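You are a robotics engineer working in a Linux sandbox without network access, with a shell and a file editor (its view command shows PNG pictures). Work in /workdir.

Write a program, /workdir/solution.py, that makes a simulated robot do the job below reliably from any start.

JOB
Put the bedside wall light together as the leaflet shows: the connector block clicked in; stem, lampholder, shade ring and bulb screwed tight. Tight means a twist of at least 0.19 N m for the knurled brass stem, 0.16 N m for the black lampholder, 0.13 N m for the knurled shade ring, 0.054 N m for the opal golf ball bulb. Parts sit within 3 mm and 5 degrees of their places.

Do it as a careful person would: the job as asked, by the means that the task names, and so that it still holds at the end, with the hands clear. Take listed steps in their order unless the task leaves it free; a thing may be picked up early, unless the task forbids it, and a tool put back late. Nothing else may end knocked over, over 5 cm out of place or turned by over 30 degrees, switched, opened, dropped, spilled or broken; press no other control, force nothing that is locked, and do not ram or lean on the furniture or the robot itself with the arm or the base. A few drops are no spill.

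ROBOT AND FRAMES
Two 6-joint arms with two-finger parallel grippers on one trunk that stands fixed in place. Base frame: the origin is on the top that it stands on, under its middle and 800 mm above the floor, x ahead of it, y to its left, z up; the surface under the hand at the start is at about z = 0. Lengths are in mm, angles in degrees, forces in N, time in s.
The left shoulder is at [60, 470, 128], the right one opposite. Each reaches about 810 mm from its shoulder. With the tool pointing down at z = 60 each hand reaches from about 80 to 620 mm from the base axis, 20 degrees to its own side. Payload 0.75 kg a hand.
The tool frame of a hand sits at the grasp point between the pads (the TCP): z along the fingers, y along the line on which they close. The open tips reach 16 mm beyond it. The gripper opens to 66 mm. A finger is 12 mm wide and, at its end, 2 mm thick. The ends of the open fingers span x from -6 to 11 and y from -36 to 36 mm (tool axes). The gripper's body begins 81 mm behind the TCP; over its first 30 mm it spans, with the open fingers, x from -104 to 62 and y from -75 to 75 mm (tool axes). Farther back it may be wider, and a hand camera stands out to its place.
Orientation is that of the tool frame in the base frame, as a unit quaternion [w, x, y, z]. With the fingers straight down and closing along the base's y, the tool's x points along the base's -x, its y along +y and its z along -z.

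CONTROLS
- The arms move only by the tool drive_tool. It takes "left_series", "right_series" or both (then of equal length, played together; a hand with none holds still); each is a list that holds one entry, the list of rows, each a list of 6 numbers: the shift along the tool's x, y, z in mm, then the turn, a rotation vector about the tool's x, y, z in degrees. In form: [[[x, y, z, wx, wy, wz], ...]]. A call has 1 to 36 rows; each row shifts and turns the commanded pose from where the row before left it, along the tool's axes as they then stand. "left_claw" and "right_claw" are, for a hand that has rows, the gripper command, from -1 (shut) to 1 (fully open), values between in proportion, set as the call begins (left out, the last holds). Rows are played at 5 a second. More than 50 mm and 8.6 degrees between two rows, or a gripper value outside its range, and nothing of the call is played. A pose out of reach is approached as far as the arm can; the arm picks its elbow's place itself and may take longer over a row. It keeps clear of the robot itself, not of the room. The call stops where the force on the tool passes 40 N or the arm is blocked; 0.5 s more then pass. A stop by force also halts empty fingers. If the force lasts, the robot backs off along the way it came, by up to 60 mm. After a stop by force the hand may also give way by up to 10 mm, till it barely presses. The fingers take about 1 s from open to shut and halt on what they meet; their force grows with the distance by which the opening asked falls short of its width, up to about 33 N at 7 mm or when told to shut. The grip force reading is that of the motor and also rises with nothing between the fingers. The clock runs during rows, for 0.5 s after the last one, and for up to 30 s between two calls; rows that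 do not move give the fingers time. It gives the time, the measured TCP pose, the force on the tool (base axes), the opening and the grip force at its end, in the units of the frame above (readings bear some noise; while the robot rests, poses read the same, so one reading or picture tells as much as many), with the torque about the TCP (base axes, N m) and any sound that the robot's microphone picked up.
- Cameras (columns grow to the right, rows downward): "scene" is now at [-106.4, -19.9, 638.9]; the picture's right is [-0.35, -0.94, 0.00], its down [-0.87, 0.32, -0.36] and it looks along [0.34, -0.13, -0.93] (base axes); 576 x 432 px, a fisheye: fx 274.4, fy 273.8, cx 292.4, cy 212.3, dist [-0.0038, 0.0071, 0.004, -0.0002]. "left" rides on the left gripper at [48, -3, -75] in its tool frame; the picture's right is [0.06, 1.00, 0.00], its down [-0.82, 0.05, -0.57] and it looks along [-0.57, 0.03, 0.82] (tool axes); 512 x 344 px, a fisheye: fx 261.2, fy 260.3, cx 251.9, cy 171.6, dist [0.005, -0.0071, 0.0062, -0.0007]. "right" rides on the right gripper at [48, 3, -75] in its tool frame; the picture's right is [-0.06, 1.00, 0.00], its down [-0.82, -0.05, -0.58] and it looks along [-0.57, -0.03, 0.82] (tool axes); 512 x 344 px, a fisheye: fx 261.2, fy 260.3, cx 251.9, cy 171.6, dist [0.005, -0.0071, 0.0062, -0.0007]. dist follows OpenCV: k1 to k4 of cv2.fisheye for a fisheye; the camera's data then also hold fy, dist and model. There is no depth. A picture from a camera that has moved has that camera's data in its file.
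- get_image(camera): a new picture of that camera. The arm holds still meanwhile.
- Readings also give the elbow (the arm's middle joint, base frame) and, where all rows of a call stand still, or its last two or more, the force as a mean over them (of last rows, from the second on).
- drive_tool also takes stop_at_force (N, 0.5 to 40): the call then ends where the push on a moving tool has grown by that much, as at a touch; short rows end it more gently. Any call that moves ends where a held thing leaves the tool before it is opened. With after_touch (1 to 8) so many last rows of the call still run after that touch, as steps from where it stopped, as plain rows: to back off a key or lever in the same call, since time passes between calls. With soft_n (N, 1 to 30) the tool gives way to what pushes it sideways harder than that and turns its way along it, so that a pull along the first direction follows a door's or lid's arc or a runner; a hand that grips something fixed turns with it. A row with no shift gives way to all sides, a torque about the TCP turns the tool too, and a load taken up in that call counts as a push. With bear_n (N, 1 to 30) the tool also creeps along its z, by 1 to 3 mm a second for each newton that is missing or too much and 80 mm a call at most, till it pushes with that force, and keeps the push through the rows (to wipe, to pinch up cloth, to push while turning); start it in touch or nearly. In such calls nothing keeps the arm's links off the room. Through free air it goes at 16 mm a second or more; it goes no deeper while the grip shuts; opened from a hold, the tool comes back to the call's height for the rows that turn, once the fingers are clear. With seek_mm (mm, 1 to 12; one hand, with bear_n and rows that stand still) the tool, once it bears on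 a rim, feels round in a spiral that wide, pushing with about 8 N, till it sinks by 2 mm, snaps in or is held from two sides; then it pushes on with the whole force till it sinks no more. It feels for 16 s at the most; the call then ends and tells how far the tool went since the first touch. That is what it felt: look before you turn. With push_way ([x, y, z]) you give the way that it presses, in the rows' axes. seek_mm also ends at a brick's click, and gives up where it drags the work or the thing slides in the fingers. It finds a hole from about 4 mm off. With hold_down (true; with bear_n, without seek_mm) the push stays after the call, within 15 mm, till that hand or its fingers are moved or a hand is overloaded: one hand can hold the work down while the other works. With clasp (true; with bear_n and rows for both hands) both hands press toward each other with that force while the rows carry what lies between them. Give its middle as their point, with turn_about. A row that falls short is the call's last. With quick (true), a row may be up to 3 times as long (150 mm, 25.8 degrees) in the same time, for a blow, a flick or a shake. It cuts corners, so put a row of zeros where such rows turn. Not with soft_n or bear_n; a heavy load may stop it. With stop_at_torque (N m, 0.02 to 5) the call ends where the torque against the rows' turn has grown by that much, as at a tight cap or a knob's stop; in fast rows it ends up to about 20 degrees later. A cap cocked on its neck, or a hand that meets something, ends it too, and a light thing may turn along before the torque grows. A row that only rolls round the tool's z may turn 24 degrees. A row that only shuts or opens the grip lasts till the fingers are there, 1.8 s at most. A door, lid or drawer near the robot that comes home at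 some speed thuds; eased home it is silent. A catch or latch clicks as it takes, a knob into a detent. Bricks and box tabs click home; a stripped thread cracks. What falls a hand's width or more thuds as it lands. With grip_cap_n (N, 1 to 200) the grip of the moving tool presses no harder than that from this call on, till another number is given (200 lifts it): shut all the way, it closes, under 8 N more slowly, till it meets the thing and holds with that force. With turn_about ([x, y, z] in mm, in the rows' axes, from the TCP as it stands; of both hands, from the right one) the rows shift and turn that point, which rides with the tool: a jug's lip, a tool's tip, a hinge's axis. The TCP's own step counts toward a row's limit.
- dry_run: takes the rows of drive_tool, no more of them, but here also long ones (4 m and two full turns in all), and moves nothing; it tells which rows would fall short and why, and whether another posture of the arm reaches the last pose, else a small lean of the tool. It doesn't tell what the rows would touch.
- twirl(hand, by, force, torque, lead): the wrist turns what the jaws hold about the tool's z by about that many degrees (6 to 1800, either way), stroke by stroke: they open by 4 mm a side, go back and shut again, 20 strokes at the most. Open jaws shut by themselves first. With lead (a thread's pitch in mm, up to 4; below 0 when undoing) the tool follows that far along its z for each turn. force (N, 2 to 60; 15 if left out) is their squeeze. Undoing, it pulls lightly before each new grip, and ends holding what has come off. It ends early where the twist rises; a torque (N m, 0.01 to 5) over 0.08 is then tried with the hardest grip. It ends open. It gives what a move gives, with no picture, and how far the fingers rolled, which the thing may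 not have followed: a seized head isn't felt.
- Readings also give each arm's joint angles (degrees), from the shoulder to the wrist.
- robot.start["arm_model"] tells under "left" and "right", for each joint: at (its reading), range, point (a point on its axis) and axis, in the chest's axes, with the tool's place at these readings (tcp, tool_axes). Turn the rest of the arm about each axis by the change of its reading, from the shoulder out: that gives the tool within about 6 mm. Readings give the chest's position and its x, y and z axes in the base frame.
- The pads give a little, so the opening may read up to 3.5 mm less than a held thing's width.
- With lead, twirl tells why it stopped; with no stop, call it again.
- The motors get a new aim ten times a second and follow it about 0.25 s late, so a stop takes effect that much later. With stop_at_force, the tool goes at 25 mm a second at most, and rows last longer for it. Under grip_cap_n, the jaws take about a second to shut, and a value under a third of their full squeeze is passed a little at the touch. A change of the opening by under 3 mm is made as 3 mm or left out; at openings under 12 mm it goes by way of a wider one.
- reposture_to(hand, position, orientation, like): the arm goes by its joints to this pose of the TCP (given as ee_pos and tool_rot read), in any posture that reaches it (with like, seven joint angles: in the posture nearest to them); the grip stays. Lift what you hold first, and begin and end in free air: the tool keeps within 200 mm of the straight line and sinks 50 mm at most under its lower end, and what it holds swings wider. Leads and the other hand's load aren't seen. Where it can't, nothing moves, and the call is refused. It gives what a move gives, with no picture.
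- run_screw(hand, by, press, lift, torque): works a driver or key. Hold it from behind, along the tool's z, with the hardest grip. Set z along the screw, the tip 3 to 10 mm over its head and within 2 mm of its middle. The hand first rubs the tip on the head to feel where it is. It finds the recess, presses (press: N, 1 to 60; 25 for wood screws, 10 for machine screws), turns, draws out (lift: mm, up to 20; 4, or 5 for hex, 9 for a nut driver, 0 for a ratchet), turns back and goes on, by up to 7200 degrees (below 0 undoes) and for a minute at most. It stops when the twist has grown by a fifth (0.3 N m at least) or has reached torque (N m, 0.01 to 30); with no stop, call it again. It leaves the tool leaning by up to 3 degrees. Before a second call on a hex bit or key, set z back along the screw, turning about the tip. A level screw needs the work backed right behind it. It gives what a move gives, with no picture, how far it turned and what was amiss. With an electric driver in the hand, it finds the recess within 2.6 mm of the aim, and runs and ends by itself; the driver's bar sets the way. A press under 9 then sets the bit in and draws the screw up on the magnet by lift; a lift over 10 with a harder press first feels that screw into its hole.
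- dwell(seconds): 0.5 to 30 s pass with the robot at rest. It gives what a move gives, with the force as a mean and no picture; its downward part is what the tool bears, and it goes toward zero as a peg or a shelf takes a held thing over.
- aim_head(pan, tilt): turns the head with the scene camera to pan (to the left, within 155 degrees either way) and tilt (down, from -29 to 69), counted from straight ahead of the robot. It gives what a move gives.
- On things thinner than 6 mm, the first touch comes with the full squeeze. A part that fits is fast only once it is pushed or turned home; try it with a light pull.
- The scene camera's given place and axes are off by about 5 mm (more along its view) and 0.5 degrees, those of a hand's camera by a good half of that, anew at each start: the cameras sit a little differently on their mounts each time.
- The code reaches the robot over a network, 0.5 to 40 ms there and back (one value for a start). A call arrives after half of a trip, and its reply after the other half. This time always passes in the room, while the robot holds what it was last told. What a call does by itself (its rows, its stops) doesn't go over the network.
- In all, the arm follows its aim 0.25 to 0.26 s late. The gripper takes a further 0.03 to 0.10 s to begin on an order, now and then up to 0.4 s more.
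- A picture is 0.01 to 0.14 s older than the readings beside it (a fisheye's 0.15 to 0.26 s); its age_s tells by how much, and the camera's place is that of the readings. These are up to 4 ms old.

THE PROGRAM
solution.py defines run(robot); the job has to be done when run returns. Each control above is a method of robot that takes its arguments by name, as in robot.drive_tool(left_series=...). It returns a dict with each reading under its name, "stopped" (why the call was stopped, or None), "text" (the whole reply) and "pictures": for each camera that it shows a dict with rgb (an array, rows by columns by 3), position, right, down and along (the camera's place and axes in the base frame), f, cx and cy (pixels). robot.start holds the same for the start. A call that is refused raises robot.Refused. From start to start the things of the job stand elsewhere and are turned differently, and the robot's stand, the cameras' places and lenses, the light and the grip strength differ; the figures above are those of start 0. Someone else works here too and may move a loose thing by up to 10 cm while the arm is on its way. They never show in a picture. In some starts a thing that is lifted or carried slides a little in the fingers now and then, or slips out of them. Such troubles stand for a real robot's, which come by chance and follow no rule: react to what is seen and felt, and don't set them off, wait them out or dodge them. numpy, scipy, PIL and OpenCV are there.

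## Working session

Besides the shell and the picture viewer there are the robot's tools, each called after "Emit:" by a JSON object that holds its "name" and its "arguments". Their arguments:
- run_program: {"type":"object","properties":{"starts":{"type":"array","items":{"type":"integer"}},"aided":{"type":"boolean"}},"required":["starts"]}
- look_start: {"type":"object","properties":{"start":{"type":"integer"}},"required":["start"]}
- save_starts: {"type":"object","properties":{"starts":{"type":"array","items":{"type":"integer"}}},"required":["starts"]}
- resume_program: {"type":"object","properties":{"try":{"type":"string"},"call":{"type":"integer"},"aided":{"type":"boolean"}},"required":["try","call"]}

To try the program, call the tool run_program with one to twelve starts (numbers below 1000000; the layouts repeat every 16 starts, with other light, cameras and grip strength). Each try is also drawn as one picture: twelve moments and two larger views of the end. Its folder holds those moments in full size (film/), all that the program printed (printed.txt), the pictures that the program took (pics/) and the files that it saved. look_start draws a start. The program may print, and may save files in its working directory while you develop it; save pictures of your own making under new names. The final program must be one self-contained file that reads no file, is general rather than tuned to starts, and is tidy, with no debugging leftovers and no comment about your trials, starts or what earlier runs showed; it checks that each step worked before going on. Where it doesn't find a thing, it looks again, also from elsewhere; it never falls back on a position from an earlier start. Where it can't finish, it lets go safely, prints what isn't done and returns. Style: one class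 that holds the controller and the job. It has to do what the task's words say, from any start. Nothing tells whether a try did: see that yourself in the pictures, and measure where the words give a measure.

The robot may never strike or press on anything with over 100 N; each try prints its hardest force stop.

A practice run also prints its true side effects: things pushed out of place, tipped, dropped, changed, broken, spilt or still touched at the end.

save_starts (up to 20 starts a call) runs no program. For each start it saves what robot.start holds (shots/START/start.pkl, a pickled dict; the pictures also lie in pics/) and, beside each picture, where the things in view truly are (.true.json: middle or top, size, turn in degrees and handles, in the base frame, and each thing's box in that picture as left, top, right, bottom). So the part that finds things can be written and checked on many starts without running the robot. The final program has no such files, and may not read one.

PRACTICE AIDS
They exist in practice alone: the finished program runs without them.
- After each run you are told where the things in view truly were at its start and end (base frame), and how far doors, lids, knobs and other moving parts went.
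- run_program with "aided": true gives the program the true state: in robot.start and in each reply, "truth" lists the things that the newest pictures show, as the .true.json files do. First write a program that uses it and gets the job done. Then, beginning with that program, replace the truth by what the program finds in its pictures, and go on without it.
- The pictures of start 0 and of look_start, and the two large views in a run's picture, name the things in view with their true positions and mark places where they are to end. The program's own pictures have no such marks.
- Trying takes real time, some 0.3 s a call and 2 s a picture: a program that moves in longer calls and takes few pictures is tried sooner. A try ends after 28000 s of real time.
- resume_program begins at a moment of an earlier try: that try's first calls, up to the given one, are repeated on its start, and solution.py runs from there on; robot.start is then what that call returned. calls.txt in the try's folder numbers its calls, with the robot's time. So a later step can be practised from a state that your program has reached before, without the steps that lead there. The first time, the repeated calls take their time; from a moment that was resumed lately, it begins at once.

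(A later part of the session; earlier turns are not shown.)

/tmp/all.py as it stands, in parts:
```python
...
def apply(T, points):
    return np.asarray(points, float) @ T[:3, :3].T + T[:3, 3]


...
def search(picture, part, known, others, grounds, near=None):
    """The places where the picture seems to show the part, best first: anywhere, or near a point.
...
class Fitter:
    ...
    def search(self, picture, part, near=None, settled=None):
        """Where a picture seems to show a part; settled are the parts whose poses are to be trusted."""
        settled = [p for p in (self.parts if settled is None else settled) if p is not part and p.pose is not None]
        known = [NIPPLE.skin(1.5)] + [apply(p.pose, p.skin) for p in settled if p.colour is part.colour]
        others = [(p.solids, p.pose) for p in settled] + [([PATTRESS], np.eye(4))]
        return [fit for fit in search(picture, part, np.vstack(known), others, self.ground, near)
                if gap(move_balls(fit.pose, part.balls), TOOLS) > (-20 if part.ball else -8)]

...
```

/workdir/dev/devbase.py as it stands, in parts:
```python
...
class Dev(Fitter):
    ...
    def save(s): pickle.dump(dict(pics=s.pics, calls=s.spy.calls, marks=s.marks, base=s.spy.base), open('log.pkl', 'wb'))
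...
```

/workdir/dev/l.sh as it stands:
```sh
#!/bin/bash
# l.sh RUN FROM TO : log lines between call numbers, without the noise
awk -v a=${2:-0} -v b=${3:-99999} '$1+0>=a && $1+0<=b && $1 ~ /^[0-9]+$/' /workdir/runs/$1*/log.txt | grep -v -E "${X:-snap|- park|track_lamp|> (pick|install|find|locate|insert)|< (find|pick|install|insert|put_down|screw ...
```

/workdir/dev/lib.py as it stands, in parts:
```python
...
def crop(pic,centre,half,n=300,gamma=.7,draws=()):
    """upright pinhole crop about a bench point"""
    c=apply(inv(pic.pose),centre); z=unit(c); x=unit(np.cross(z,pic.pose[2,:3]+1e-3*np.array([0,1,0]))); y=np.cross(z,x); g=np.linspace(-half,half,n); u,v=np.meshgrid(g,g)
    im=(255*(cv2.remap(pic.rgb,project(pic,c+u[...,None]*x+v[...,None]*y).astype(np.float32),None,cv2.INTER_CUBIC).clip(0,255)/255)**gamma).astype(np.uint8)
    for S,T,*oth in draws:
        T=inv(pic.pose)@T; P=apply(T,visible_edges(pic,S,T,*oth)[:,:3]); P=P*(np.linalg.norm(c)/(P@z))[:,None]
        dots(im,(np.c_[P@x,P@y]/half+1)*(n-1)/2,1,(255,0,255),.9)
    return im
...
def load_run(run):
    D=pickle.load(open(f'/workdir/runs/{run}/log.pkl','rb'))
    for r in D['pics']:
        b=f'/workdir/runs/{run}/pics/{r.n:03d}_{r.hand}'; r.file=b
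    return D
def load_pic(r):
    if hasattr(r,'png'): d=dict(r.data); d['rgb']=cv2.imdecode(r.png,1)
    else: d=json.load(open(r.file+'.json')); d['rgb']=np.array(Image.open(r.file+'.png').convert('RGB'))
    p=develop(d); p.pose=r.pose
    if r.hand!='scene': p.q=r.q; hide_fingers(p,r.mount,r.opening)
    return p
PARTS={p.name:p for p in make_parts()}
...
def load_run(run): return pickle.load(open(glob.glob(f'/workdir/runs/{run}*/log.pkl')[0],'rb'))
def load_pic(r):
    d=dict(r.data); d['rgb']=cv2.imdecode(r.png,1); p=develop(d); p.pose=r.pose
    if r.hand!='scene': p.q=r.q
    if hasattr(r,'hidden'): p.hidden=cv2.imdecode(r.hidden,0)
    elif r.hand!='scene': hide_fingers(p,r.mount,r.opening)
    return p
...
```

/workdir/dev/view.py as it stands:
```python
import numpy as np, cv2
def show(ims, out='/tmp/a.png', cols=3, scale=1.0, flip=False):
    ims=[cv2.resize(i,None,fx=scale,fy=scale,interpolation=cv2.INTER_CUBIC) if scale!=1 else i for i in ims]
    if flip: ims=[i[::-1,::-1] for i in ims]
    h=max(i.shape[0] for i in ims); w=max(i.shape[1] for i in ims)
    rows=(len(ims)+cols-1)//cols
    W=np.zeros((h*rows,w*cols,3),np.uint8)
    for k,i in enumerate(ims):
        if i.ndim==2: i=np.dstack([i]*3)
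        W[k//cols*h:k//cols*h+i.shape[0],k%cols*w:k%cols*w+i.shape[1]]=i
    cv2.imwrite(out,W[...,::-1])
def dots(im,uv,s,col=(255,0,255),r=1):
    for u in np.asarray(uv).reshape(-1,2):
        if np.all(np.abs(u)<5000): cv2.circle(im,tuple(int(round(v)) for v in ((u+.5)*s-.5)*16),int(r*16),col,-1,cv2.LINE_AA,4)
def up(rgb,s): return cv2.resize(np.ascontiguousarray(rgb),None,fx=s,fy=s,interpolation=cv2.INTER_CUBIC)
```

```bash
cd /workdir && grep -E "XX|!! " runs/037_*/log.txt | grep -v -E "torque grew|snap|click" | cut -c1-200; n=$(grep -m1 "XX" runs/037_start99/log.txt | awk '{print $1}'); dev/l.sh 037_start99 $((n-32)) $((n+22))
```

```text
runs/037_start100/log.txt: 377  778   XX confirm it has been moved [r [ -37.4 -116.7   65.1] t58 r-126 o34.8 F[-0.9 -7.9  1.2] tw0.01]
runs/037_start102/log.txt: 174  346    XX regrip it is no longer on its thread [l [ 2.2 -1.4 99.6] t0 r-165 o0.0 F[-0.5  2.6  0.6] tw0.02]
runs/037_start102/log.txt: 191  393   XX confirm it has been moved [r [ 21.2 -79.3  92.5] t60 r52 o65.9 F[0.7 0.6 2.5] tw0.05]
runs/037_start97/log.txt:  86  175     !! stopped in row 5 (left hand): the held thing left the tool; the commanded pose is now the measured one | None
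runs/037_start97/log.txt:  86  177    XX carry it slipped out of the fingers [l [-14.6 198.2 119.1] t14 r26 o0.0 F[-0.7  0.0 -0.2] tw0.01]
runs/037_start97/log.txt: 108  217     !! stopped in row 5 (left hand): the held thing left the tool; the commanded pose is now the measured one | None
runs/037_start97/log.txt: 108  219    XX carry it slipped out of the fingers [l [ -1.4 163.0 103.6] t15 r44 o0.0 F[-1.2  2.1 -1.0] tw0.02]
runs/037_start97/log.txt: 438  912     !! stopped in row 5 (right hand): the held thing left the tool; the commanded pose is now the measured one | None
runs/037_start97/log.txt: 438  914    XX carry it slipped out of the fingers [r [ -17.9 -168.8  144.4] t58 r29 o0.0 F[-0.4  1.4  0.5] tw0.02]
runs/037_start98/log.txt: 311  653  XX pick the fingers met something
runs/037_start99/log.txt: 167  332    XX regrip it is no longer on its thread [l [ 2.2 -0.1 98.7] t0 r-165 o0.0 F[-1.2  2.7  0.6] tw0.01]
runs/037_start99/log.txt: 221  437  XX find it is nowhere to be seen
runs/037_start99/log.txt: 257  504  XX find it is nowhere to be seen
runs/037_start99/log.txt: 293  571  XX find it is nowhere to be seen
runs/037_start99/log.txt: 329  638  XX find it is nowhere to be seen
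runs/037_start99/log.txt: 329  638  XX recover dev: too many setbacks
 139 288 - shut [l [-104.7 48.1 46.3] t0 r-1 o23.8 F[0.6 -5.0 0.0] tw0.00] 
 141 290 - measure_held fit(0.67 of 49 x[0.3 0.3 -0.0 -0.2 -0.2 -0.0]) stem: mine [-104.9 50.1 65.0] t0.2 ERR [0.1 1.1 0.0] t1 y135 grip <[0.3 0.5 34.0] t179.5 h-180> 
 144 300 - measure_held fit(0.67 of 51 x[-1.7 -0.2 1.9 0.4 -8.7 -0.0]) stem: mine [0.4 2.3 109.2] t1.4 ERR [-1.6 2.3 -1.8] t1 y-51 grip <[-1.4 0.1 36.2] t179.0 h-180> 
 144 300 - carry [l [0.7 0.6 117.9] t1 r-165 foot [0.7 1.7 81.7] t1.4 o23.8 F[0.0 0.5 1.6] tw-0.06] 
 149 306 - hover [l [-0.7 -2.6 106.9] t1 r-165 foot [-1.2 -0.7 70.7] t0.1 o23.8 F[-0.9 3.0 -4.8] tw-0.01] 
 150 308 - lower <[0.6 -0.7 65.9] t0.5 h99> [l [0.8 -2.4 102.1] t1 r-165 foot [0.6 -0.7 65.9] t0.5 o23.8 F[2.3 -9.9 13.3] tw-0.01] 
 151 310 - lower <[0.9 -1.4 65.7] t0.8 h99> [l [1.2 -2.8 101.9] t0 r-165 foot [0.9 -1.4 65.7] t0.8 o23.8 F[-0.8 0.5 8.7] tw-0.01] 
 153 311 - measure_held fit(0.57 of 49 x[0.8 0.0 0.0 -0.1 -0.9 0.0]) stem: mine [0.4 0.7 98.0] t1.0 ERR [-0.6 1.7 -2.0] t4 y-50 grip <[-1.0 0.2 36.3] t179.9 h-180> 
 154 313 - hover [l [-0.2 -1.6 106.7] t0 r-165 foot [-0.6 -0.4 70.5] t0.4 o23.8 F[3.0 -8.8 -1.4] tw-0.00] 
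 155 315 - lower <[1.6 -0.3 65.4] t0.3 h99> [l [1.8 -1.1 101.7] t0 r-165 foot [1.6 -0.3 65.4] t0.3 o23.8 F[4.2 -12.0 1.9] tw-0.04] 
 156 317 - shut [l [1.8 -1.1 102.2] t0 r-165 foot [1.7 -0.3 65.9] t0.4 o23.8 F[1.6 -4.4 -1.9] tw0.02] 
 156 317 > screw left stem
 160 321 fit stem <[1.6 -0.3 65.4] t0.3 h99> -> <[1.6 -0.3 64.7] t0.3 h99> 0.07 of 102
 167 332 - shut [l [2.2 -0.1 98.7] t0 r-165 o0.0 F[-1.2 2.7 0.6] tw0.01] 
 167 332 XX regrip it is no longer on its thread [l [2.2 -0.1 98.7] t0 r-165 o0.0 F[-1.2 2.7 0.6] tw0.01]
 167 332 > recover move(stem left tilt 0 w 24 final True <[-103.8 47.6 12.2] t0.0 h-75> -> <[0.0 0.0 56.0] t0.0 h-60>)
 171 339 < recover 
 171 339 == MARK inspect stem
 171 339 > inspect stem
 175 347 fit stem <[0.0 0.0 56.0] t0.0 h0> -> <[-0.6 0.1 57.3] t3.2 h0> 0.11 of 215
 175 347 fit stem <[0.0 0.0 59.8] t0.0 h0> -> <[0.2 -0.0 61.0] t3.5 h-0> 0.10 of 220
 175 347 fit stem <[0.0 0.0 63.7] t0.0 h0> -> <[1.2 1.8 64.3] t3.1 h0> 0.09 of 218
 175 347 fit stem <[0.0 0.0 67.5] t0.0 h0> -> <[-1.6 3.3 68.0] t5.5 h-0> 0.09 of 219
 175 347 < inspect False stem: mine [1.5 -0.2 92.9] t0.3 ERR [-4.5 32.8 23.9] t90 y12 
 175 347 == MARK find stem
 181 361 < locate False stem: mine [-0.2 -5.7 105.9] t11.0 ERR [-6.2 27.3 36.9] t90 y12 
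 187 377 < locate False stem: mine [-0.2 -5.7 105.9] t11.0 ERR [-6.2 27.3 36.9] t90 y12 
```

```bash
cd /workdir && n=$(grep -m1 "XX" runs/037_start102/log.txt | awk '{print $1}'); dev/l.sh 037_start102 $((n-28)) $((n+22))
```

```text
 146 310 - measure_held fit(0.59 of 48 x[-1.6 0.0 2.2 1.0 0.4 -0.0]) stem: mine [0.7 1.3 107.3] t0.9 ERR [-0.3 3.3 -2.7] t0 y-5 grip <[-2.4 -0.6 35.7] t178.9 h180> 
 146 310 - carry [l [0.8 -1.3 115.5] t0 r-165 foot [1.0 1.0 79.8] t0.9 o23.7 F[-4.9 12.8 -3.8] tw-0.02] 
 151 316 - hover [l [0.7 -3.3 105.4] t1 r-165 foot [0.5 -0.7 69.7] t0.3 o23.7 F[-0.7 0.2 -4.6] tw-0.01] 
 152 318 - lower <[-0.4 -1.3 65.6] t0.3 h94> [l [-0.0 -3.9 101.2] t1 r-164 foot [-0.4 -1.3 65.6] t0.3 o23.7 F[-0.7 0.8 6.6] tw0.04] 
 153 319 - lower <[-0.6 -1.3 65.7] t0.5 h94> [l [-0.4 -3.7 101.4] t1 r-164 foot [-0.6 -1.3 65.7] t0.5 o23.7 F[5.1 -9.0 0.4] tw-0.03] 
 155 321 - measure_held fit(0.58 of 48 x[-0.1 -0.1 0.0 -0.0 -0.3 -0.0]) stem: mine [-0.2 -0.5 102.1] t0.1 ERR [-0.2 3.5 -2.9] t1 y-5 grip <[-2.7 -0.8 35.7] t179.0 h180> 
 160 327 - hover [l [1.1 -1.8 105.3] t1 r-164 foot [1.2 1.1 69.6] t0.3 o23.7 F[0.2 0.6 -4.8] tw0.03] 
 161 329 - lower <[1.1 -1.6 65.4] t0.4 h95> [l [1.0 -4.1 101.1] t1 r-164 foot [1.1 -1.6 65.4] t0.4 o23.7 F[1.9 -6.2 12.0] tw0.03] 
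 162 331 - shut [l [1.0 -4.4 101.1] t1 r-164 foot [1.1 -1.9 65.4] t0.5 o24.0 F[1.8 -3.5 10.0] tw-0.05] 
 162 331 > screw left stem
 166 334 fit stem <[1.1 -1.6 65.4] t0.4 h95> -> <[1.2 -1.4 62.5] t0.4 h95> 0.08 of 101
 174 346 - shut [l [2.2 -1.4 99.6] t0 r-165 o0.0 F[-0.5 2.6 0.6] tw0.02] 
 174 346 XX regrip it is no longer on its thread [l [2.2 -1.4 99.6] t0 r-165 o0.0 F[-0.5 2.6 0.6] tw0.02]
 174 346 > recover move(stem left tilt 0 w 24 final True <[-104.0 149.1 12.0] t0.0 h-75> -> <[0.0 0.0 56.0] t0.0 h-75>)
 178 352 < recover 
 178 352 == MARK inspect stem
 178 352 > inspect stem
 182 361 fit stem <[0.0 0.0 56.0] t0.0 h0> -> <[1.4 -0.5 56.4] t1.6 h-0> 0.10 of 219
 182 361 fit stem <[0.0 0.0 59.8] t0.0 h0> -> <[2.0 -0.4 60.5] t3.9 h0> 0.09 of 212
 182 361 fit stem <[0.0 0.0 63.7] t0.0 h0> -> <[2.5 0.5 62.4] t4.3 h0> 0.09 of 216
 182 361 fit stem <[0.0 0.0 67.5] t0.0 h0> -> <[-0.6 1.2 68.0] t0.8 h-0> 0.07 of 219
 182 361 < inspect False stem: mine [1.0 -1.4 92.9] t0.4 ERR [-7.0 32.6 23.9] t90 y15 
 182 361 == MARK find stem
 188 376 < locate True stem: mine [8.7 -34.0 66.8] t90.1 ERR [0.7 0.0 -2.2] t90 y15 
 188 376 - choose_move move(stem right tilt 30 w 24 final False <[2.1 -7.3 66.8] t90.1 h-76> -> <[-105.0 50.0 12.0] t0.0 h75>) cpu 3
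 191 393 XX confirm it has been moved [r [21.2 -79.3 92.5] t60 r52 o65.9 F[0.7 0.6 2.5] tw0.05]
 191 393 > recover move(stem right tilt 30 w 24 final False <[2.1 -7.3 66.8] t90.1 h-76> -> <[-105.0 50.0 12.0] t0.0 h75>)
 191 393 < recover 
 191 393 == MARK find stem
```

```bash
cd /workdir && cat > dev/slides.py <<'EOF'
import re,glob,sys,numpy as np
np.set_printoptions(precision=1,suppress=True)
for f in sorted(glob.glob('/workdir/runs/0[23]*/log.txt')):
    if not sys.argv[1]<=f.split('/')[-2]: continue
    last=None
    for l in open(f):
        if '> pick' in l: last=None
        m=re.search(r'^\s*(\d+).*measure_held fit\(([\d.]+) of (\d+).*?\) ([a-z ]+): mine \[(.*?)\] t([\d.]+) ERR(\S*) \[(.*?)\] t(\d+).*grip <\[(.*?)\] t([\d.]+)',l)
        if not m: continue
        g=np.array(m[10].split(),float); e=np.array(m[8].split(),float)
        if last is not None and m[4] not in('shade','bulb'):
            d=g-last[0]
            if np.linalg.norm(d)>1.6 or np.linalg.norm(e)>3.2:
                print(f.split('/')[-2],m[1],'%-10s'%m[4][:10],'share',m[2],m[3],'dgrip',d,'err before',last[1],'after',e,m[7],'t',m[6],m[9],'z',m[5].split()[-1])
        last=(g,e)
EOF
python3 dev/slides.py 028
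```

```text
028_start24 145 stem       share 0.67 45 dgrip [-1.3  0.3  1.9] err before [-0.9 -0.5 -0. ] after [ 0.1  1.7 -1.7]  t 0.7 1 z 107.3
028_start24 333 lampholder share 0.96 29 dgrip [-0.4  0.1  0.3] err before [1.2 5.7 1.3] after [-2.   1.2  5.2]  t 0.7 2 z 67.2
028_start25 128 stem       share 0.67 78 dgrip [-0.4  1.1  5.6] err before [0.7 0.1 0.6] after [ 3.  -0.9 -1.5]  t 3.4 1 z 66.5
028_start25 153 stem       share 0.67 44 dgrip [-2.5 -0.4  1.8] err before [-0.9  0.5 -0.7] after [-0.6  1.1 -2.1]  t 1.2 0 z 106.9
028_start25 285 lampholder share 0.94 31 dgrip [0.2 0.  0.4] err before [-1.9 -4.   0.3] after [-2.   0.2  5.3]  t 1.5 2 z 64.3
028_start26 114 stem       share 0.71 70 dgrip [ 1.7  0.2 -0.7] err before [-0.9  1.   0.9] after [-0.5  1.9  0.4]  t 2.5 2 z 67.4
028_start26 140 stem       share 0.81 44 dgrip [ 0.6 -1.1 -1.1] err before [ 0.2 -1.5 -0.1] after [0.9 0.4 1.3]  t 1.2 1 z 112.3
028_start26 272 lampholder share 0.96 31 dgrip [-0.9 -0.2  0.2] err before [ 4.4 -0.4  0.8] after [1.1 1.6 4.1]  t 0.8 1 z 65.1
028_start27 83 brass cove share 0.78 70 dgrip [-1.1  0.   3.6] err before [0.3 1.  0.8] after [-0.3 -0.8  0.5]  t 0.5 0 z 58.5
028_start27 137 stem       share 0.63 44 dgrip [-0.7  0.   1.7] err before [-0.5 -0.6  0.5] after [-1.3  2.4 -1.5]  t 0.4 1 z 108.5
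028_start27 275 lampholder share 0.96 30 dgrip [0.3 0.1 0.5] err before [-2.1 -4.   1.3] after [-1.3  0.1  6.6]  t 1.5 4 z 65.6
028_start27 441 shade ring share 0.53 117 dgrip [ 2.2 -0.2  0.1] err before [-1.3 -0.8 -0.3] after [ 0.  -1.2  2.2]  t 1.2 2 z 170.2
028_start28 128 stem       share 0.79 71 dgrip [4.1 0.3 8.4] err before [0.8 0.7 1.8] after [ 2. -2. -0.]  t 13.7 0 z 64.0
028_start28 276 lampholder share 0.84 85 dgrip [ 1.7  0.8 -0.3] err before [ 0.4 -1.2  1.4] after [-0.5 -0.3  0.3]  t 0.3 0 z 65.3
028_start30 269 lampholder share 0.78 73 dgrip [-2.5 -0.5  3.1] err before [-3.7  1.2  1.1] after [-2.8  5.2  2. ]  t 6.9 6 z 69.0
028_start30 296 lampholder share 0.54 41 dgrip [ 1.4 -0.1  0.1] err before [-1.7 -1.   3.3] after [-0.2  0.1  4.2]  t 0.2 0 z 153.2
028_start35 297 lampholder share 0.83 85 dgrip [ 1.9 -0.2 -0.4] err before [ 1.6 -1.   1.3] after [-1.2  1.7  0. ]  t 0.9 0 z 65.0
028_start38 157 stem       share 0.82 42 dgrip [ 0.8 -0.7 -1.6] err before [-0.4 -0.3 -0.4] after [ 0.7 -0.   2.3]  t 1.5 1 z 112.3
028_start38 283 lampholder share 0.94 31 dgrip [-0.5 -0.5  0.2] err before [-3.2 -3.3  0.3] after [-1.9 -2.2  3.7]  t 1.3 2 z 70.7
029_start17 87 brass cove share 0.76 69 dgrip [0.5 0.6 1.7] err before [ 0.2  0.1 -0.2] after [ 0.3 -0.2  1.2]  t 2.9 2 z 94.2
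029_start17 127 stem       share 0.79 56 dgrip [ 1.6 -0.7 -1.3] err before [-0.1  1.3 -1.1] after [0.3 2.1 0.7]  t 1.3 1 z 72.7
029_start17 161 stem       share 0.81 42 dgrip [ 1.4 -0.4 -2.5] err before [-0.7 -0.3 -0.2] after [1.3 0.  2.1]  t 2.0 1 z 113.1
029_start18 183 stem       share 0.70 44 dgrip [-1.3  0.   2.1] err before [-0.4 -0.5 -0.3] after [-2.1 -1.  -2.3]  t 2.3 0 z 105.7
029_start18 274 cup        share 0.56 130 dgrip [-0.6 -0.1  7.6] err before [ 0.9 -0.7  0.2] after [-0.5 -0.3  0.7]  t 3.2 1 z 125.7
029_start18 329 lampholder share 0.77 79 dgrip [ 2.1  0.7 -0.9] err before [-0.1  0.5  0. ] after [-0.2  0.2  0.1]  t 0.3 1 z 67.1
029_start20 54 connector  share 0.86 53 dgrip [ 0.3 -0.1 -1.8] err before [0.1 0.2 0. ] after [-0.1  0.1  1.1]  t 0.8 1 z 59.1
029_start21 120 stem       share 0.63 56 dgrip [ 5.1  0.  -7. ] err before [-1.9  1.   0.2] after [-3.7  0.9 -1.3]  t 7.5 1 z 68.7
029_start21 144 stem       share 0.60 49 dgrip [-0.2  0.   0. ] err before [-0.5 -1.4 -2.5] after [-1.3  2.3 -2.4]  t 0.4 2 z 110.6
029_start23 106 brass cove share 0.81 70 dgrip [-0.5 -0.1  2.1] err before [-1.1  1.5  1.1] after [0.2 1.4 0.5]  t 0.3 1 z 93.5
029_start23 174 stem       share 0.61 51 dgrip [-2.1 -1.1  2.3] err before [-0.4  0.8 -0.1] after [-0.7  2.6 -3. ]  t 1.5 3 z 99.0
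029_start23 293 lampholder share 0.82 86 dgrip [ 0.9  0.2 -2.4] err before [ 0.3  1.  -0.5] after [1.2 0.8 0.7]  t 0.8 1 z 68.7
029_start23 318 lampholder share 0.61 45 dgrip [-1.2 -1.1 -0.6] err before [ 0.2 -0.4 -0.1] after [-0.7  0.4 -0.1]  t 0.3 1 z 152.9
029_start28 120 stem       share 0.82 46 dgrip [-1.5  0.3 -1. ] err before [-1.3  0.4  2.3] after [-1.4  0.8  1.7]  t 0.3 0 z 68.7
029_start28 298 lampholder share 0.95 38 dgrip [-5.4  0.7 -0.4] err before [-3.3  1.2  0.3] after [-2.7  0.2 -3.4]  t 6.4 1 z 63.6
029_start35 149 stem       share 0.67 48 dgrip [-0.8  0.1  2.1] err before [0.  0.8 0.5] after [-0.1  3.3 -1.7]  t 1.8 1 z 108.3
030_start24 335 lampholder share 0.77 42 dgrip [-0.6  0.9  1.7] err before [ 0.   1.2 -0.8] after [-2.7  0.6 -0.3]  t 0.7 1 z 148.7
030_start24 494 shade ring share 0.75 118 dgrip [ 0.2 -0.2 -0.1] err before [-3.4  2.3 -0.6] after [-3.   1.9 -0.4]  t 0.2 1 z 48.6
030_start32 125 stem       share 0.62 57 dgrip [ 2.7  0.5 -1.4] err before [ 0.5  1.  -0.9] after [-1.3  1.4 -0.2]  t 2.7 1 z 70.8
030_start32 149 stem       share 0.66 46 dgrip [-1.   0.6  2.6] err before [-0.4  1.  -0.2] after [-1.5 -0.6 -2.5]  t 2.2 0 z 109.5
030_start32 274 lampholder share 0.78 87 dgrip [ 2.5  0.6 -1.5] err before [-2.1  1.7 -0.2] after [-1.  -0.1  0.1]  t 0.2 1 z 65.1
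030_start32 441 shade ring share 0.58 121 dgrip [1.5 0.6 0. ] err before [-1.5  0.9  0.7] after [-2.4  1.2 -0.5]  t 0.3 1 z 171.5
030_start41 151 stem       share 0.66 50 dgrip [-1.1 -0.5  2. ] err before [-0.8  0.3 -0.6] after [-1.5  1.7 -1.5]  t 2.3 1 z 109.5
030_start42 115 stem       share 0.69 69 dgrip [ 3.9  0.4 -2.7] err before [-0.8  1.5  0.1] after [0.7 4.7 2.9]  t 0.4 1 z 66.9
030_start42 141 stem       share 0.75 45 dgrip [ 1.2 -0.6 -1.9] err before [ 0.1  0.3 -0.4] after [0.8 1.2 1.6]  t 0.6 1 z 111.6
030_start42 273 lampholder share 0.91 82 dgrip [ 0.8  0.5 -1.7] err before [-2.1  1.1 -0.4] after [-0.3  1.1  0.6]  t 103.6 102 z 63.6
030_start43 101 brass cove share 0.83 68 dgrip [ 1.3 -0.2  3.1] err before [0.1 0.9 0.7] after [-0.2  0.9  1.3]  t 0.2 0 z 92.3
030_start43 278 lampholder share 0.80 30 dgrip [-1.9  0.6  1.7] err before [-0.7  2.3 -0.1] after [ 0.1  0.3 -3.2]  t 1.0 4 z 63.8
030_start44 313 lampholder share 0.68 46 dgrip [1.8 0.5 4.3] err before [ 0.8  1.6 -0.5] after [-1.2  1.1 -1.6]  t 2.1 0 z 147.4
030_start45 117 stem       share 0.56 56 dgrip [ 4.   0.8 -4.7] err before [-0.9 -0.2  1.2] after [-3.6  0.8 -1.1]  t 5.3 1 z 66.9
030_start46 120 stem       share 0.71 58 dgrip [ 1.8 -0.7 -0.1] err before [-0.6 -0.7  0.4] after [-1.4 -0.5  0.6]  t 0.6 1 z 66.6
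030_start46 145 stem       share 0.67 47 dgrip [-2.4 -0.2  2.2] err before [-1.6 -0.5 -0.1] after [-0.9  3.2 -1.6]  t 1.1 0 z 106.4
030_start46 261 lampholder share 0.81 38 dgrip [-1.6  1.  -1.3] err before [-0.1  1.9 -2.4] after [-0.   0.4 -0.7]  t 1.1 1 z 68.3
```

```bash
cd /workdir && cat > /tmp/v.py <<'EOF'
exec(open('/workdir/dev/lib.py').read())
rows=[]
for run,ns in (('037_start99',(141,144,153)),('037_start102',(143,146,155))):
    D=load_run(run); P=PARTS['stem']; ims=[]
    for n in ns:
        r=[r for r in D['pics'] if r.n<=n][-1]; p=load_pic(r); T=r.poses['stem']
        ims.append(crop(p,apply(T,P.middle),42,400,.8,[(P.solids,T)]))
    rows.append(np.hstack(ims))
Image.fromarray(np.vstack(rows)).save('/tmp/a.png')
EOF
python3 /tmp/v.py
```

```text
(no output)
```

View /tmp/a.png

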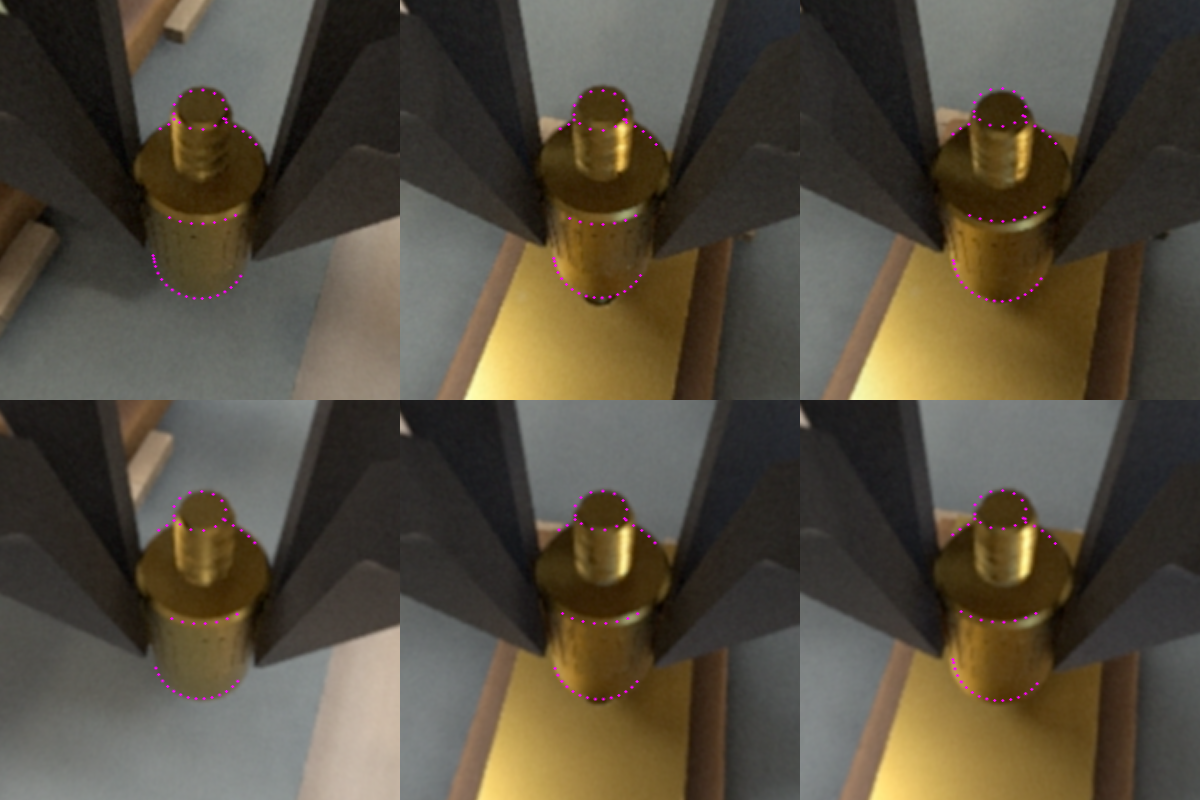

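```bash
cd /workdir && python3 dev/slides.py 031 2>&1 | cut -c1-170 | tail -40; cat > /tmp/v.py <<'EOF'
exec(open('/workdir/dev/lib.py').read())
D=load_run('037_start99'); P=PARTS['stem']; ims=[]
for r in [r for r in D['pics'] if 171<r.n<=194][:8]:
    p=load_pic(r); ims.append(crop(p,(6,-33,69),60,300,.8)); cv2.putText(ims[-1],f'{r.n} {r.hand}',(5,20),0,.6,(255,255,0),2)
Image.fromarray(np.vstack([np.hstack(ims[:4]),np.hstack(ims[4:])])).save('/tmp/a.png')
EOF
python3 /tmp/v.py
```

```text
(no output)
```

View /tmp/a.png

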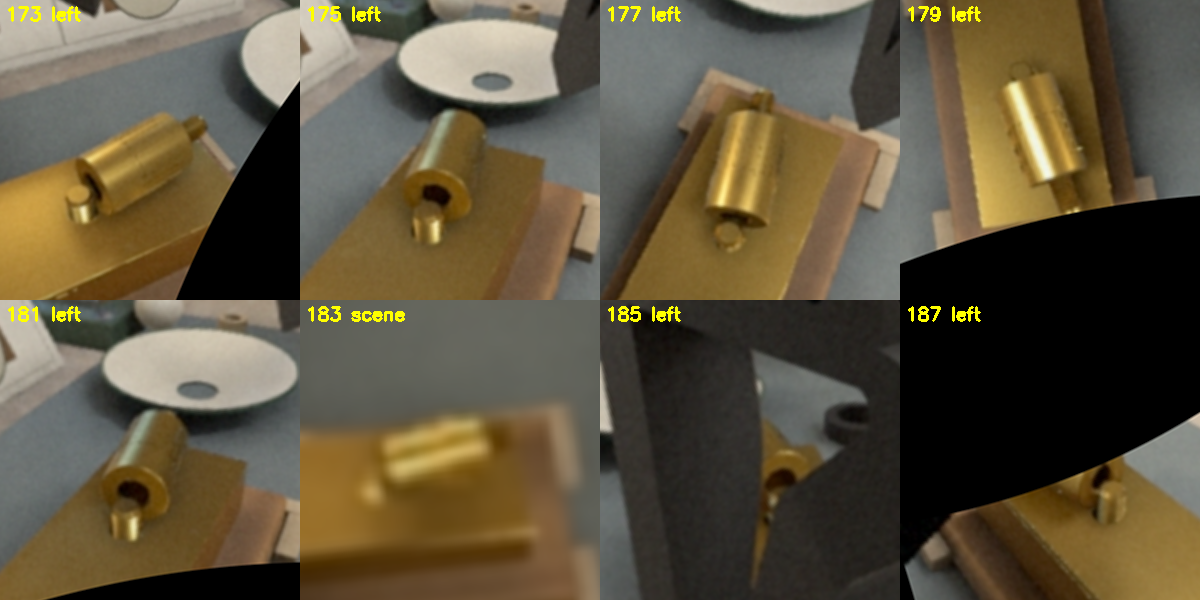

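```bash
cd /workdir && sed -i 's/measure_held fit/measure_held +fit/' dev/slides.py && python3 dev/slides.py 031 2>&1 | grep -E "stem|lampholder|ring" | cut -c1-160 | tail -50; cat > dev/sunk.py <<'EOF'
import re,glob,sys,collections,numpy as np
out=collections.defaultdict(list)
for f in sorted(glob.glob('/workdir/runs/0[23]*/log.txt')):
    if not sys.argv[1]<=f.split('/')[-2]: continue
    cur=None
    for l in open(f):
        m=re.search(r'measure_held.*?\) ([a-z ]+): mine.*?ERR\S* \[(.*?)\]',l)
        if m: ez=float(m[2].split()[2])
        m=re.search(r'> insert \w+ ([a-z ]+) <',l)
        if m: cur=m[1]; zs=[]
        if cur:
            m=re.search(r'- lower <\[(.*?)\]',l)
            if m: zs.append(float(m[1].split()[2]))
            if '< insert' in l or 'XX' in l: out[cur].append((f.split('/')[-2],zs,ez)); cur=None
E={'stem':67.5,'lampholder':111,'shade ring':149.2,'bulb':149}
for k in E:
    print(k,'(sunk est / true)')
    print(' '.join('%s'%('|'.join('%.1f'%(E[k]-z) for z in zs)+'/%.1f'%(E[k]-zs[-1]+ez)) for r,zs,ez in out[k] if zs))
EOF
python3 dev/sunk.py 030
```

```text
031_start29 271 lampholder share 0.84 86 dgrip [ 2.5  0.  -1.3] err before [ 1.3 -0.2  0.1] after [ 1.   0.8 -0.1]  t 0.5 2 z 64.9
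031_start29 294 lampholder share 0.76 42 dgrip [-1.4  1.4  0.1] err before [0.5 0.9 0.4] after [-0.4  1.  -0.7]  t 0.6 0 z 150.3
031_start33 160 stem       share 0.81 43 dgrip [ 2.  -0.5 -4.4] err before [-1.1  2.3 -1.1] after [0.1 1.  1.4]  t 2.9 2 z 113.4
031_start34 122 stem       share 0.73 63 dgrip [0.3 0.1 0.2] err before [-10.8  -1.9   1.2] after [-2.3 -2.5  8.7]  t 0.5 10 z 70.7
031_start34 152 stem       share 0.67 43 dgrip [-0.1  1.1 -1.4] err before [-1.6 -0.7  0.6] after [0.3 0.1 1.1]  t 1.2 0 z 108.1
031_start34 327 lampholder share 0.73 80 dgrip [ 2.2  0.4 -0.5] err before [-0.2  0.1 -0.1] after [0.1 1.  0.6]  t 0.3 1 z 65.6
031_start36 121 stem       share 0.65 50 dgrip [-0.4  0.   3.9] err before [-0.8  0.3  0.8] after [ 0.5  1.7 -1.8]  t 2.4 0 z 106.2
031_start36 277 lampholder share 0.87 86 dgrip [ 1.6 -0.1  0. ] err before [-0.5  0.3 -0.3] after [0.2 0.1 0.7]  t 0.5 1 z 65.7
031_start36 302 lampholder share 0.55 45 dgrip [0.7 0.  0. ] err before [-1.4  0.6  3.9] after [-0.7 -1.   4.2]  t 0.2 5 z 150.2
031_start37 314 lampholder share 0.86 79 dgrip [3.6 0.6 2.3] err before [-1.1 -0.3 -0.6] after [-0.9  0.1 -0.2]  t 4.0 4 z 62.8
031_start39 286 lampholder share 0.73 87 dgrip [ 1.3  0.3 -1.8] err before [ 0.1  1.7 -0.1] after [2.1 0.4 0.6]  t 0.9 2 z 68.6
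031_start40 163 stem       share 0.66 42 dgrip [-0.5 -0.8 -1.3] err before [-0.5  1.8  0. ] after [-0.6 -0.3  1.5]  t 1.7 1 z 111.5
031_start40 312 lampholder share 0.83 84 dgrip [ 1.6  0.4 -0.3] err before [-0.4  2.2 -0.2] after [1.  1.7 0.5]  t 0.6 0 z 68.5
033_start36 125 stem       share 0.65 48 dgrip [-0.5 -0.2  3.9] err before [-1.3  0.7  0.8] after [-0.5  2.  -2.8]  t 1.7 1 z 105.2
035_start39 512 shade ring share 0.65 124 dgrip [ 0.1 -0.2  2.2] err before [0. 1. 0.] after [-0.5  0.5  0.1]  t 0.4 2 z 170.1
037_start100 130 stem       share 0.68 46 dgrip [-1.9 -0.3  2.4] err before [-1.7  1.1  0. ] after [-0.9  2.5 -2. ]  t 1.6 0 z 107.0
037_start101 181 stem       share 0.60 50 dgrip [-1.2 -0.5  3.2] err before [-0.9  0.6  1.2] after [ 0.1  1.1 -2.5]  t 3.2 1 z 107.5
037_start102 122 stem       share 0.61 60 dgrip [ 1.6 -0.2 -0.5] err before [-0.2  1.4 -0.4] after [2.  1.9 1. ]  t 1.3 6 z 71.0
037_start102 146 stem       share 0.59 48 dgrip [-1.4 -0.4  2.3] err before [ 0.4  1.7 -0.2] after [-0.3  3.3 -2.7]  t 0.9 0 z 107.3
037_start102 155 stem       share 0.58 48 dgrip [-0.3 -0.2  0. ] err before [-0.3  3.3 -2.7] after [-0.2  3.5 -2.9]  t 0.1 1 z 102.1
037_start103 128 stem       share 0.78 68 dgrip [ 1.2 -1.2 -1. ] err before [-0.5  1.4  0.6] after [1.5 4.8 1.6]  t 5.2 2 z 69.6
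037_start103 297 lampholder share 0.70 42 dgrip [-1.3  0.1 -2.4] err before [-0.   1.4 -0.9] after [1.2 0.1 0.3]  t 0.4 1 z 70.3
037_start105 124 stem       share 0.76 72 dgrip [1.3 0.5 2.2] err before [-0.1  1.3  0.8] after [-0.3 -0.1 -0.9]  t 0.4 1 z 69.1
037_start105 148 stem       share 0.73 46 dgrip [-2.  -0.3  1.5] err before [-1.2 -0.3  0. ] after [-1.5  1.9 -1.3]  t 2.1 1 z 109.7
037_start105 153 stem       share 0.65 43 dgrip [-3.3  0.2  0.7] err before [-1.5  1.9 -1.3] after [-1.3  1.8 -2.3]  t 6.4 7 z 96.7
037_start96 146 stem       share 0.74 43 dgrip [ 1.5  0.4 -1.4] err before [-0.2 -0.6 -1. ] after [0.1 0.6 0.7]  t 0.5 0 z 112.7
037_start96 275 lampholder share 0.85 85 dgrip [ 1.5 -0.3 -1.3] err before [-1.6  1.7  0.2] after [-1.5  0.1  0.7]  t 0.9 1 z 66.7
037_start96 298 lampholder share 0.59 48 dgrip [1.2 0.8 4. ] err before [-1.7 -0.1  0.1] after [-0.5  0.9 -0.1]  t 2.1 1 z 145.9
037_start97 199 stem       share 0.82 43 dgrip [ 1.1 -0.6 -2.2] err before [ 0.1 -0.1 -0.2] after [ 0.8 -0.7  2.3]  t 1.6 1 z 111.3
037_start98 123 stem       share 0.69 66 dgrip [0.3 0.6 0.1] err before [-4.1 -0.4  1.2] after [-1.3 -0.7  3. ]  t 0.5 6 z 70.0
037_start98 153 stem       share 0.78 42 dgrip [-0.5 -0.4 -2. ] err before [-0.7 -0.6  0.3] after [0.3 1.1 1.9]  t 1.1 1 z 111.9
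037_start98 290 lampholder share 0.62 80 dgrip [ 1.9  0.1 -0.2] err before [-2.  -1.  -0.4] after [-3.2 -1.9  0.2]  t 0.5 1 z 67.2
037_start99 144 stem       share 0.67 51 dgrip [-1.7 -0.4  2.2] err before [0.1 1.1 0. ] after [-1.6  2.3 -1.8]  t 1.4 1 z 109.2
stem (sunk est / true)
4.6/6.0 2.1/-0.4 2.4/0.9 3.2/4.8 2.0|3.8/2.2 4.2/5.3 3.9/4.3 2.6/1.0 3.9/4.5 2.1/3.5 3.1/4.2 5.8/4.0 3.5/4.9 2.2/0.0 2.8/4.3 5.0/5.6 2.5/-0.3 3.5/1.5 2.7/0.2 1.9|1.8|2.1/-0.8 5.1/3.3 4.1/2.1 5.0/5.9 1.7|1.9|2.3/-0.0 2.6/3.3 3.7/6.0 3.6/5.5 1.6|1.8|2.1/0.1
lampholder (sunk est / true)
0.6|0.8|0.6|3.2/2.3 5.9/6.4 6.0/6.5 4.6/4.3 2.3/2.1 3.8/2.2 2.2/2.0 2.4/2.1 5.3/4.6 5.5/5.7 4.4/4.8 1.4|2.3/6.5 5.8/4.9 3.6/3.2 3.4/2.9 1.5|6.0/6.5 1.8|6.5/6.2 0.9|1.1|1.5|0.1|4.0/4.4 4.7/4.3 5.2/4.7 6.0/5.7 4.2/4.0 0.8|5.6/6.2 1.6|5.9/5.8 0.4|4.2/4.1 1.3|3.7/3.9
shade ring (sunk est / true)
0.5|1.1|5.3/5.1 0.7|5.2/4.4 4.6/4.1 5.5/4.1 1.5|7.0/7.2 1.5|6.1/5.8 2.6|4.8/4.4 5.6/4.7 2.6|5.5/5.1 0.1|1.0|1.8|3.2/2.9 5.6/5.9 0.8|0.5|0.3|4.0/4.0 4.6/4.3 4.0/3.5 0.5|0.2|0.1|5.0/3.9 2.2|2.9|3.2/2.8 1.6|7.6/7.7 1.6|6.5/6.0 3.5/2.0 6.3/5.9 3.9/3.5 0.7|-0.3|-0.4|3.9/4.2 0.1|0.6|0.3|2.5|6.1/6.2 5.2/5.2 0.1|2.4|5.2/4.6 3.7/3.4
bulb (sunk est / true)
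3.7|6.7/7.5 5.4|9.4/9.6 2.5|9.1/9.5 5.7/7.0 4.1|8.1/8.9 2.4|8.3/9.0 3.3|9.3/9.6 6.6/7.3 4.7|8.4/8.9 5.6|8.6/9.1 3.1|7.7/8.5 2.6|8.6/9.2 3.2|8.8/9.1 2.5|8.7/9.5 2.9|8.2/8.9 2.2|8.8/9.2 2.8|8.6/9.1 5.9|8.8/9.1 3.9|8.2/9.1 3.5|8.4/9.1 3.0|8.8/9.2 4.3|8.3/9.0 6.2|8.7/9.2 2.6|8.7/9.1 1.6|7.9/8.8 2.8|8.9/9.5
```

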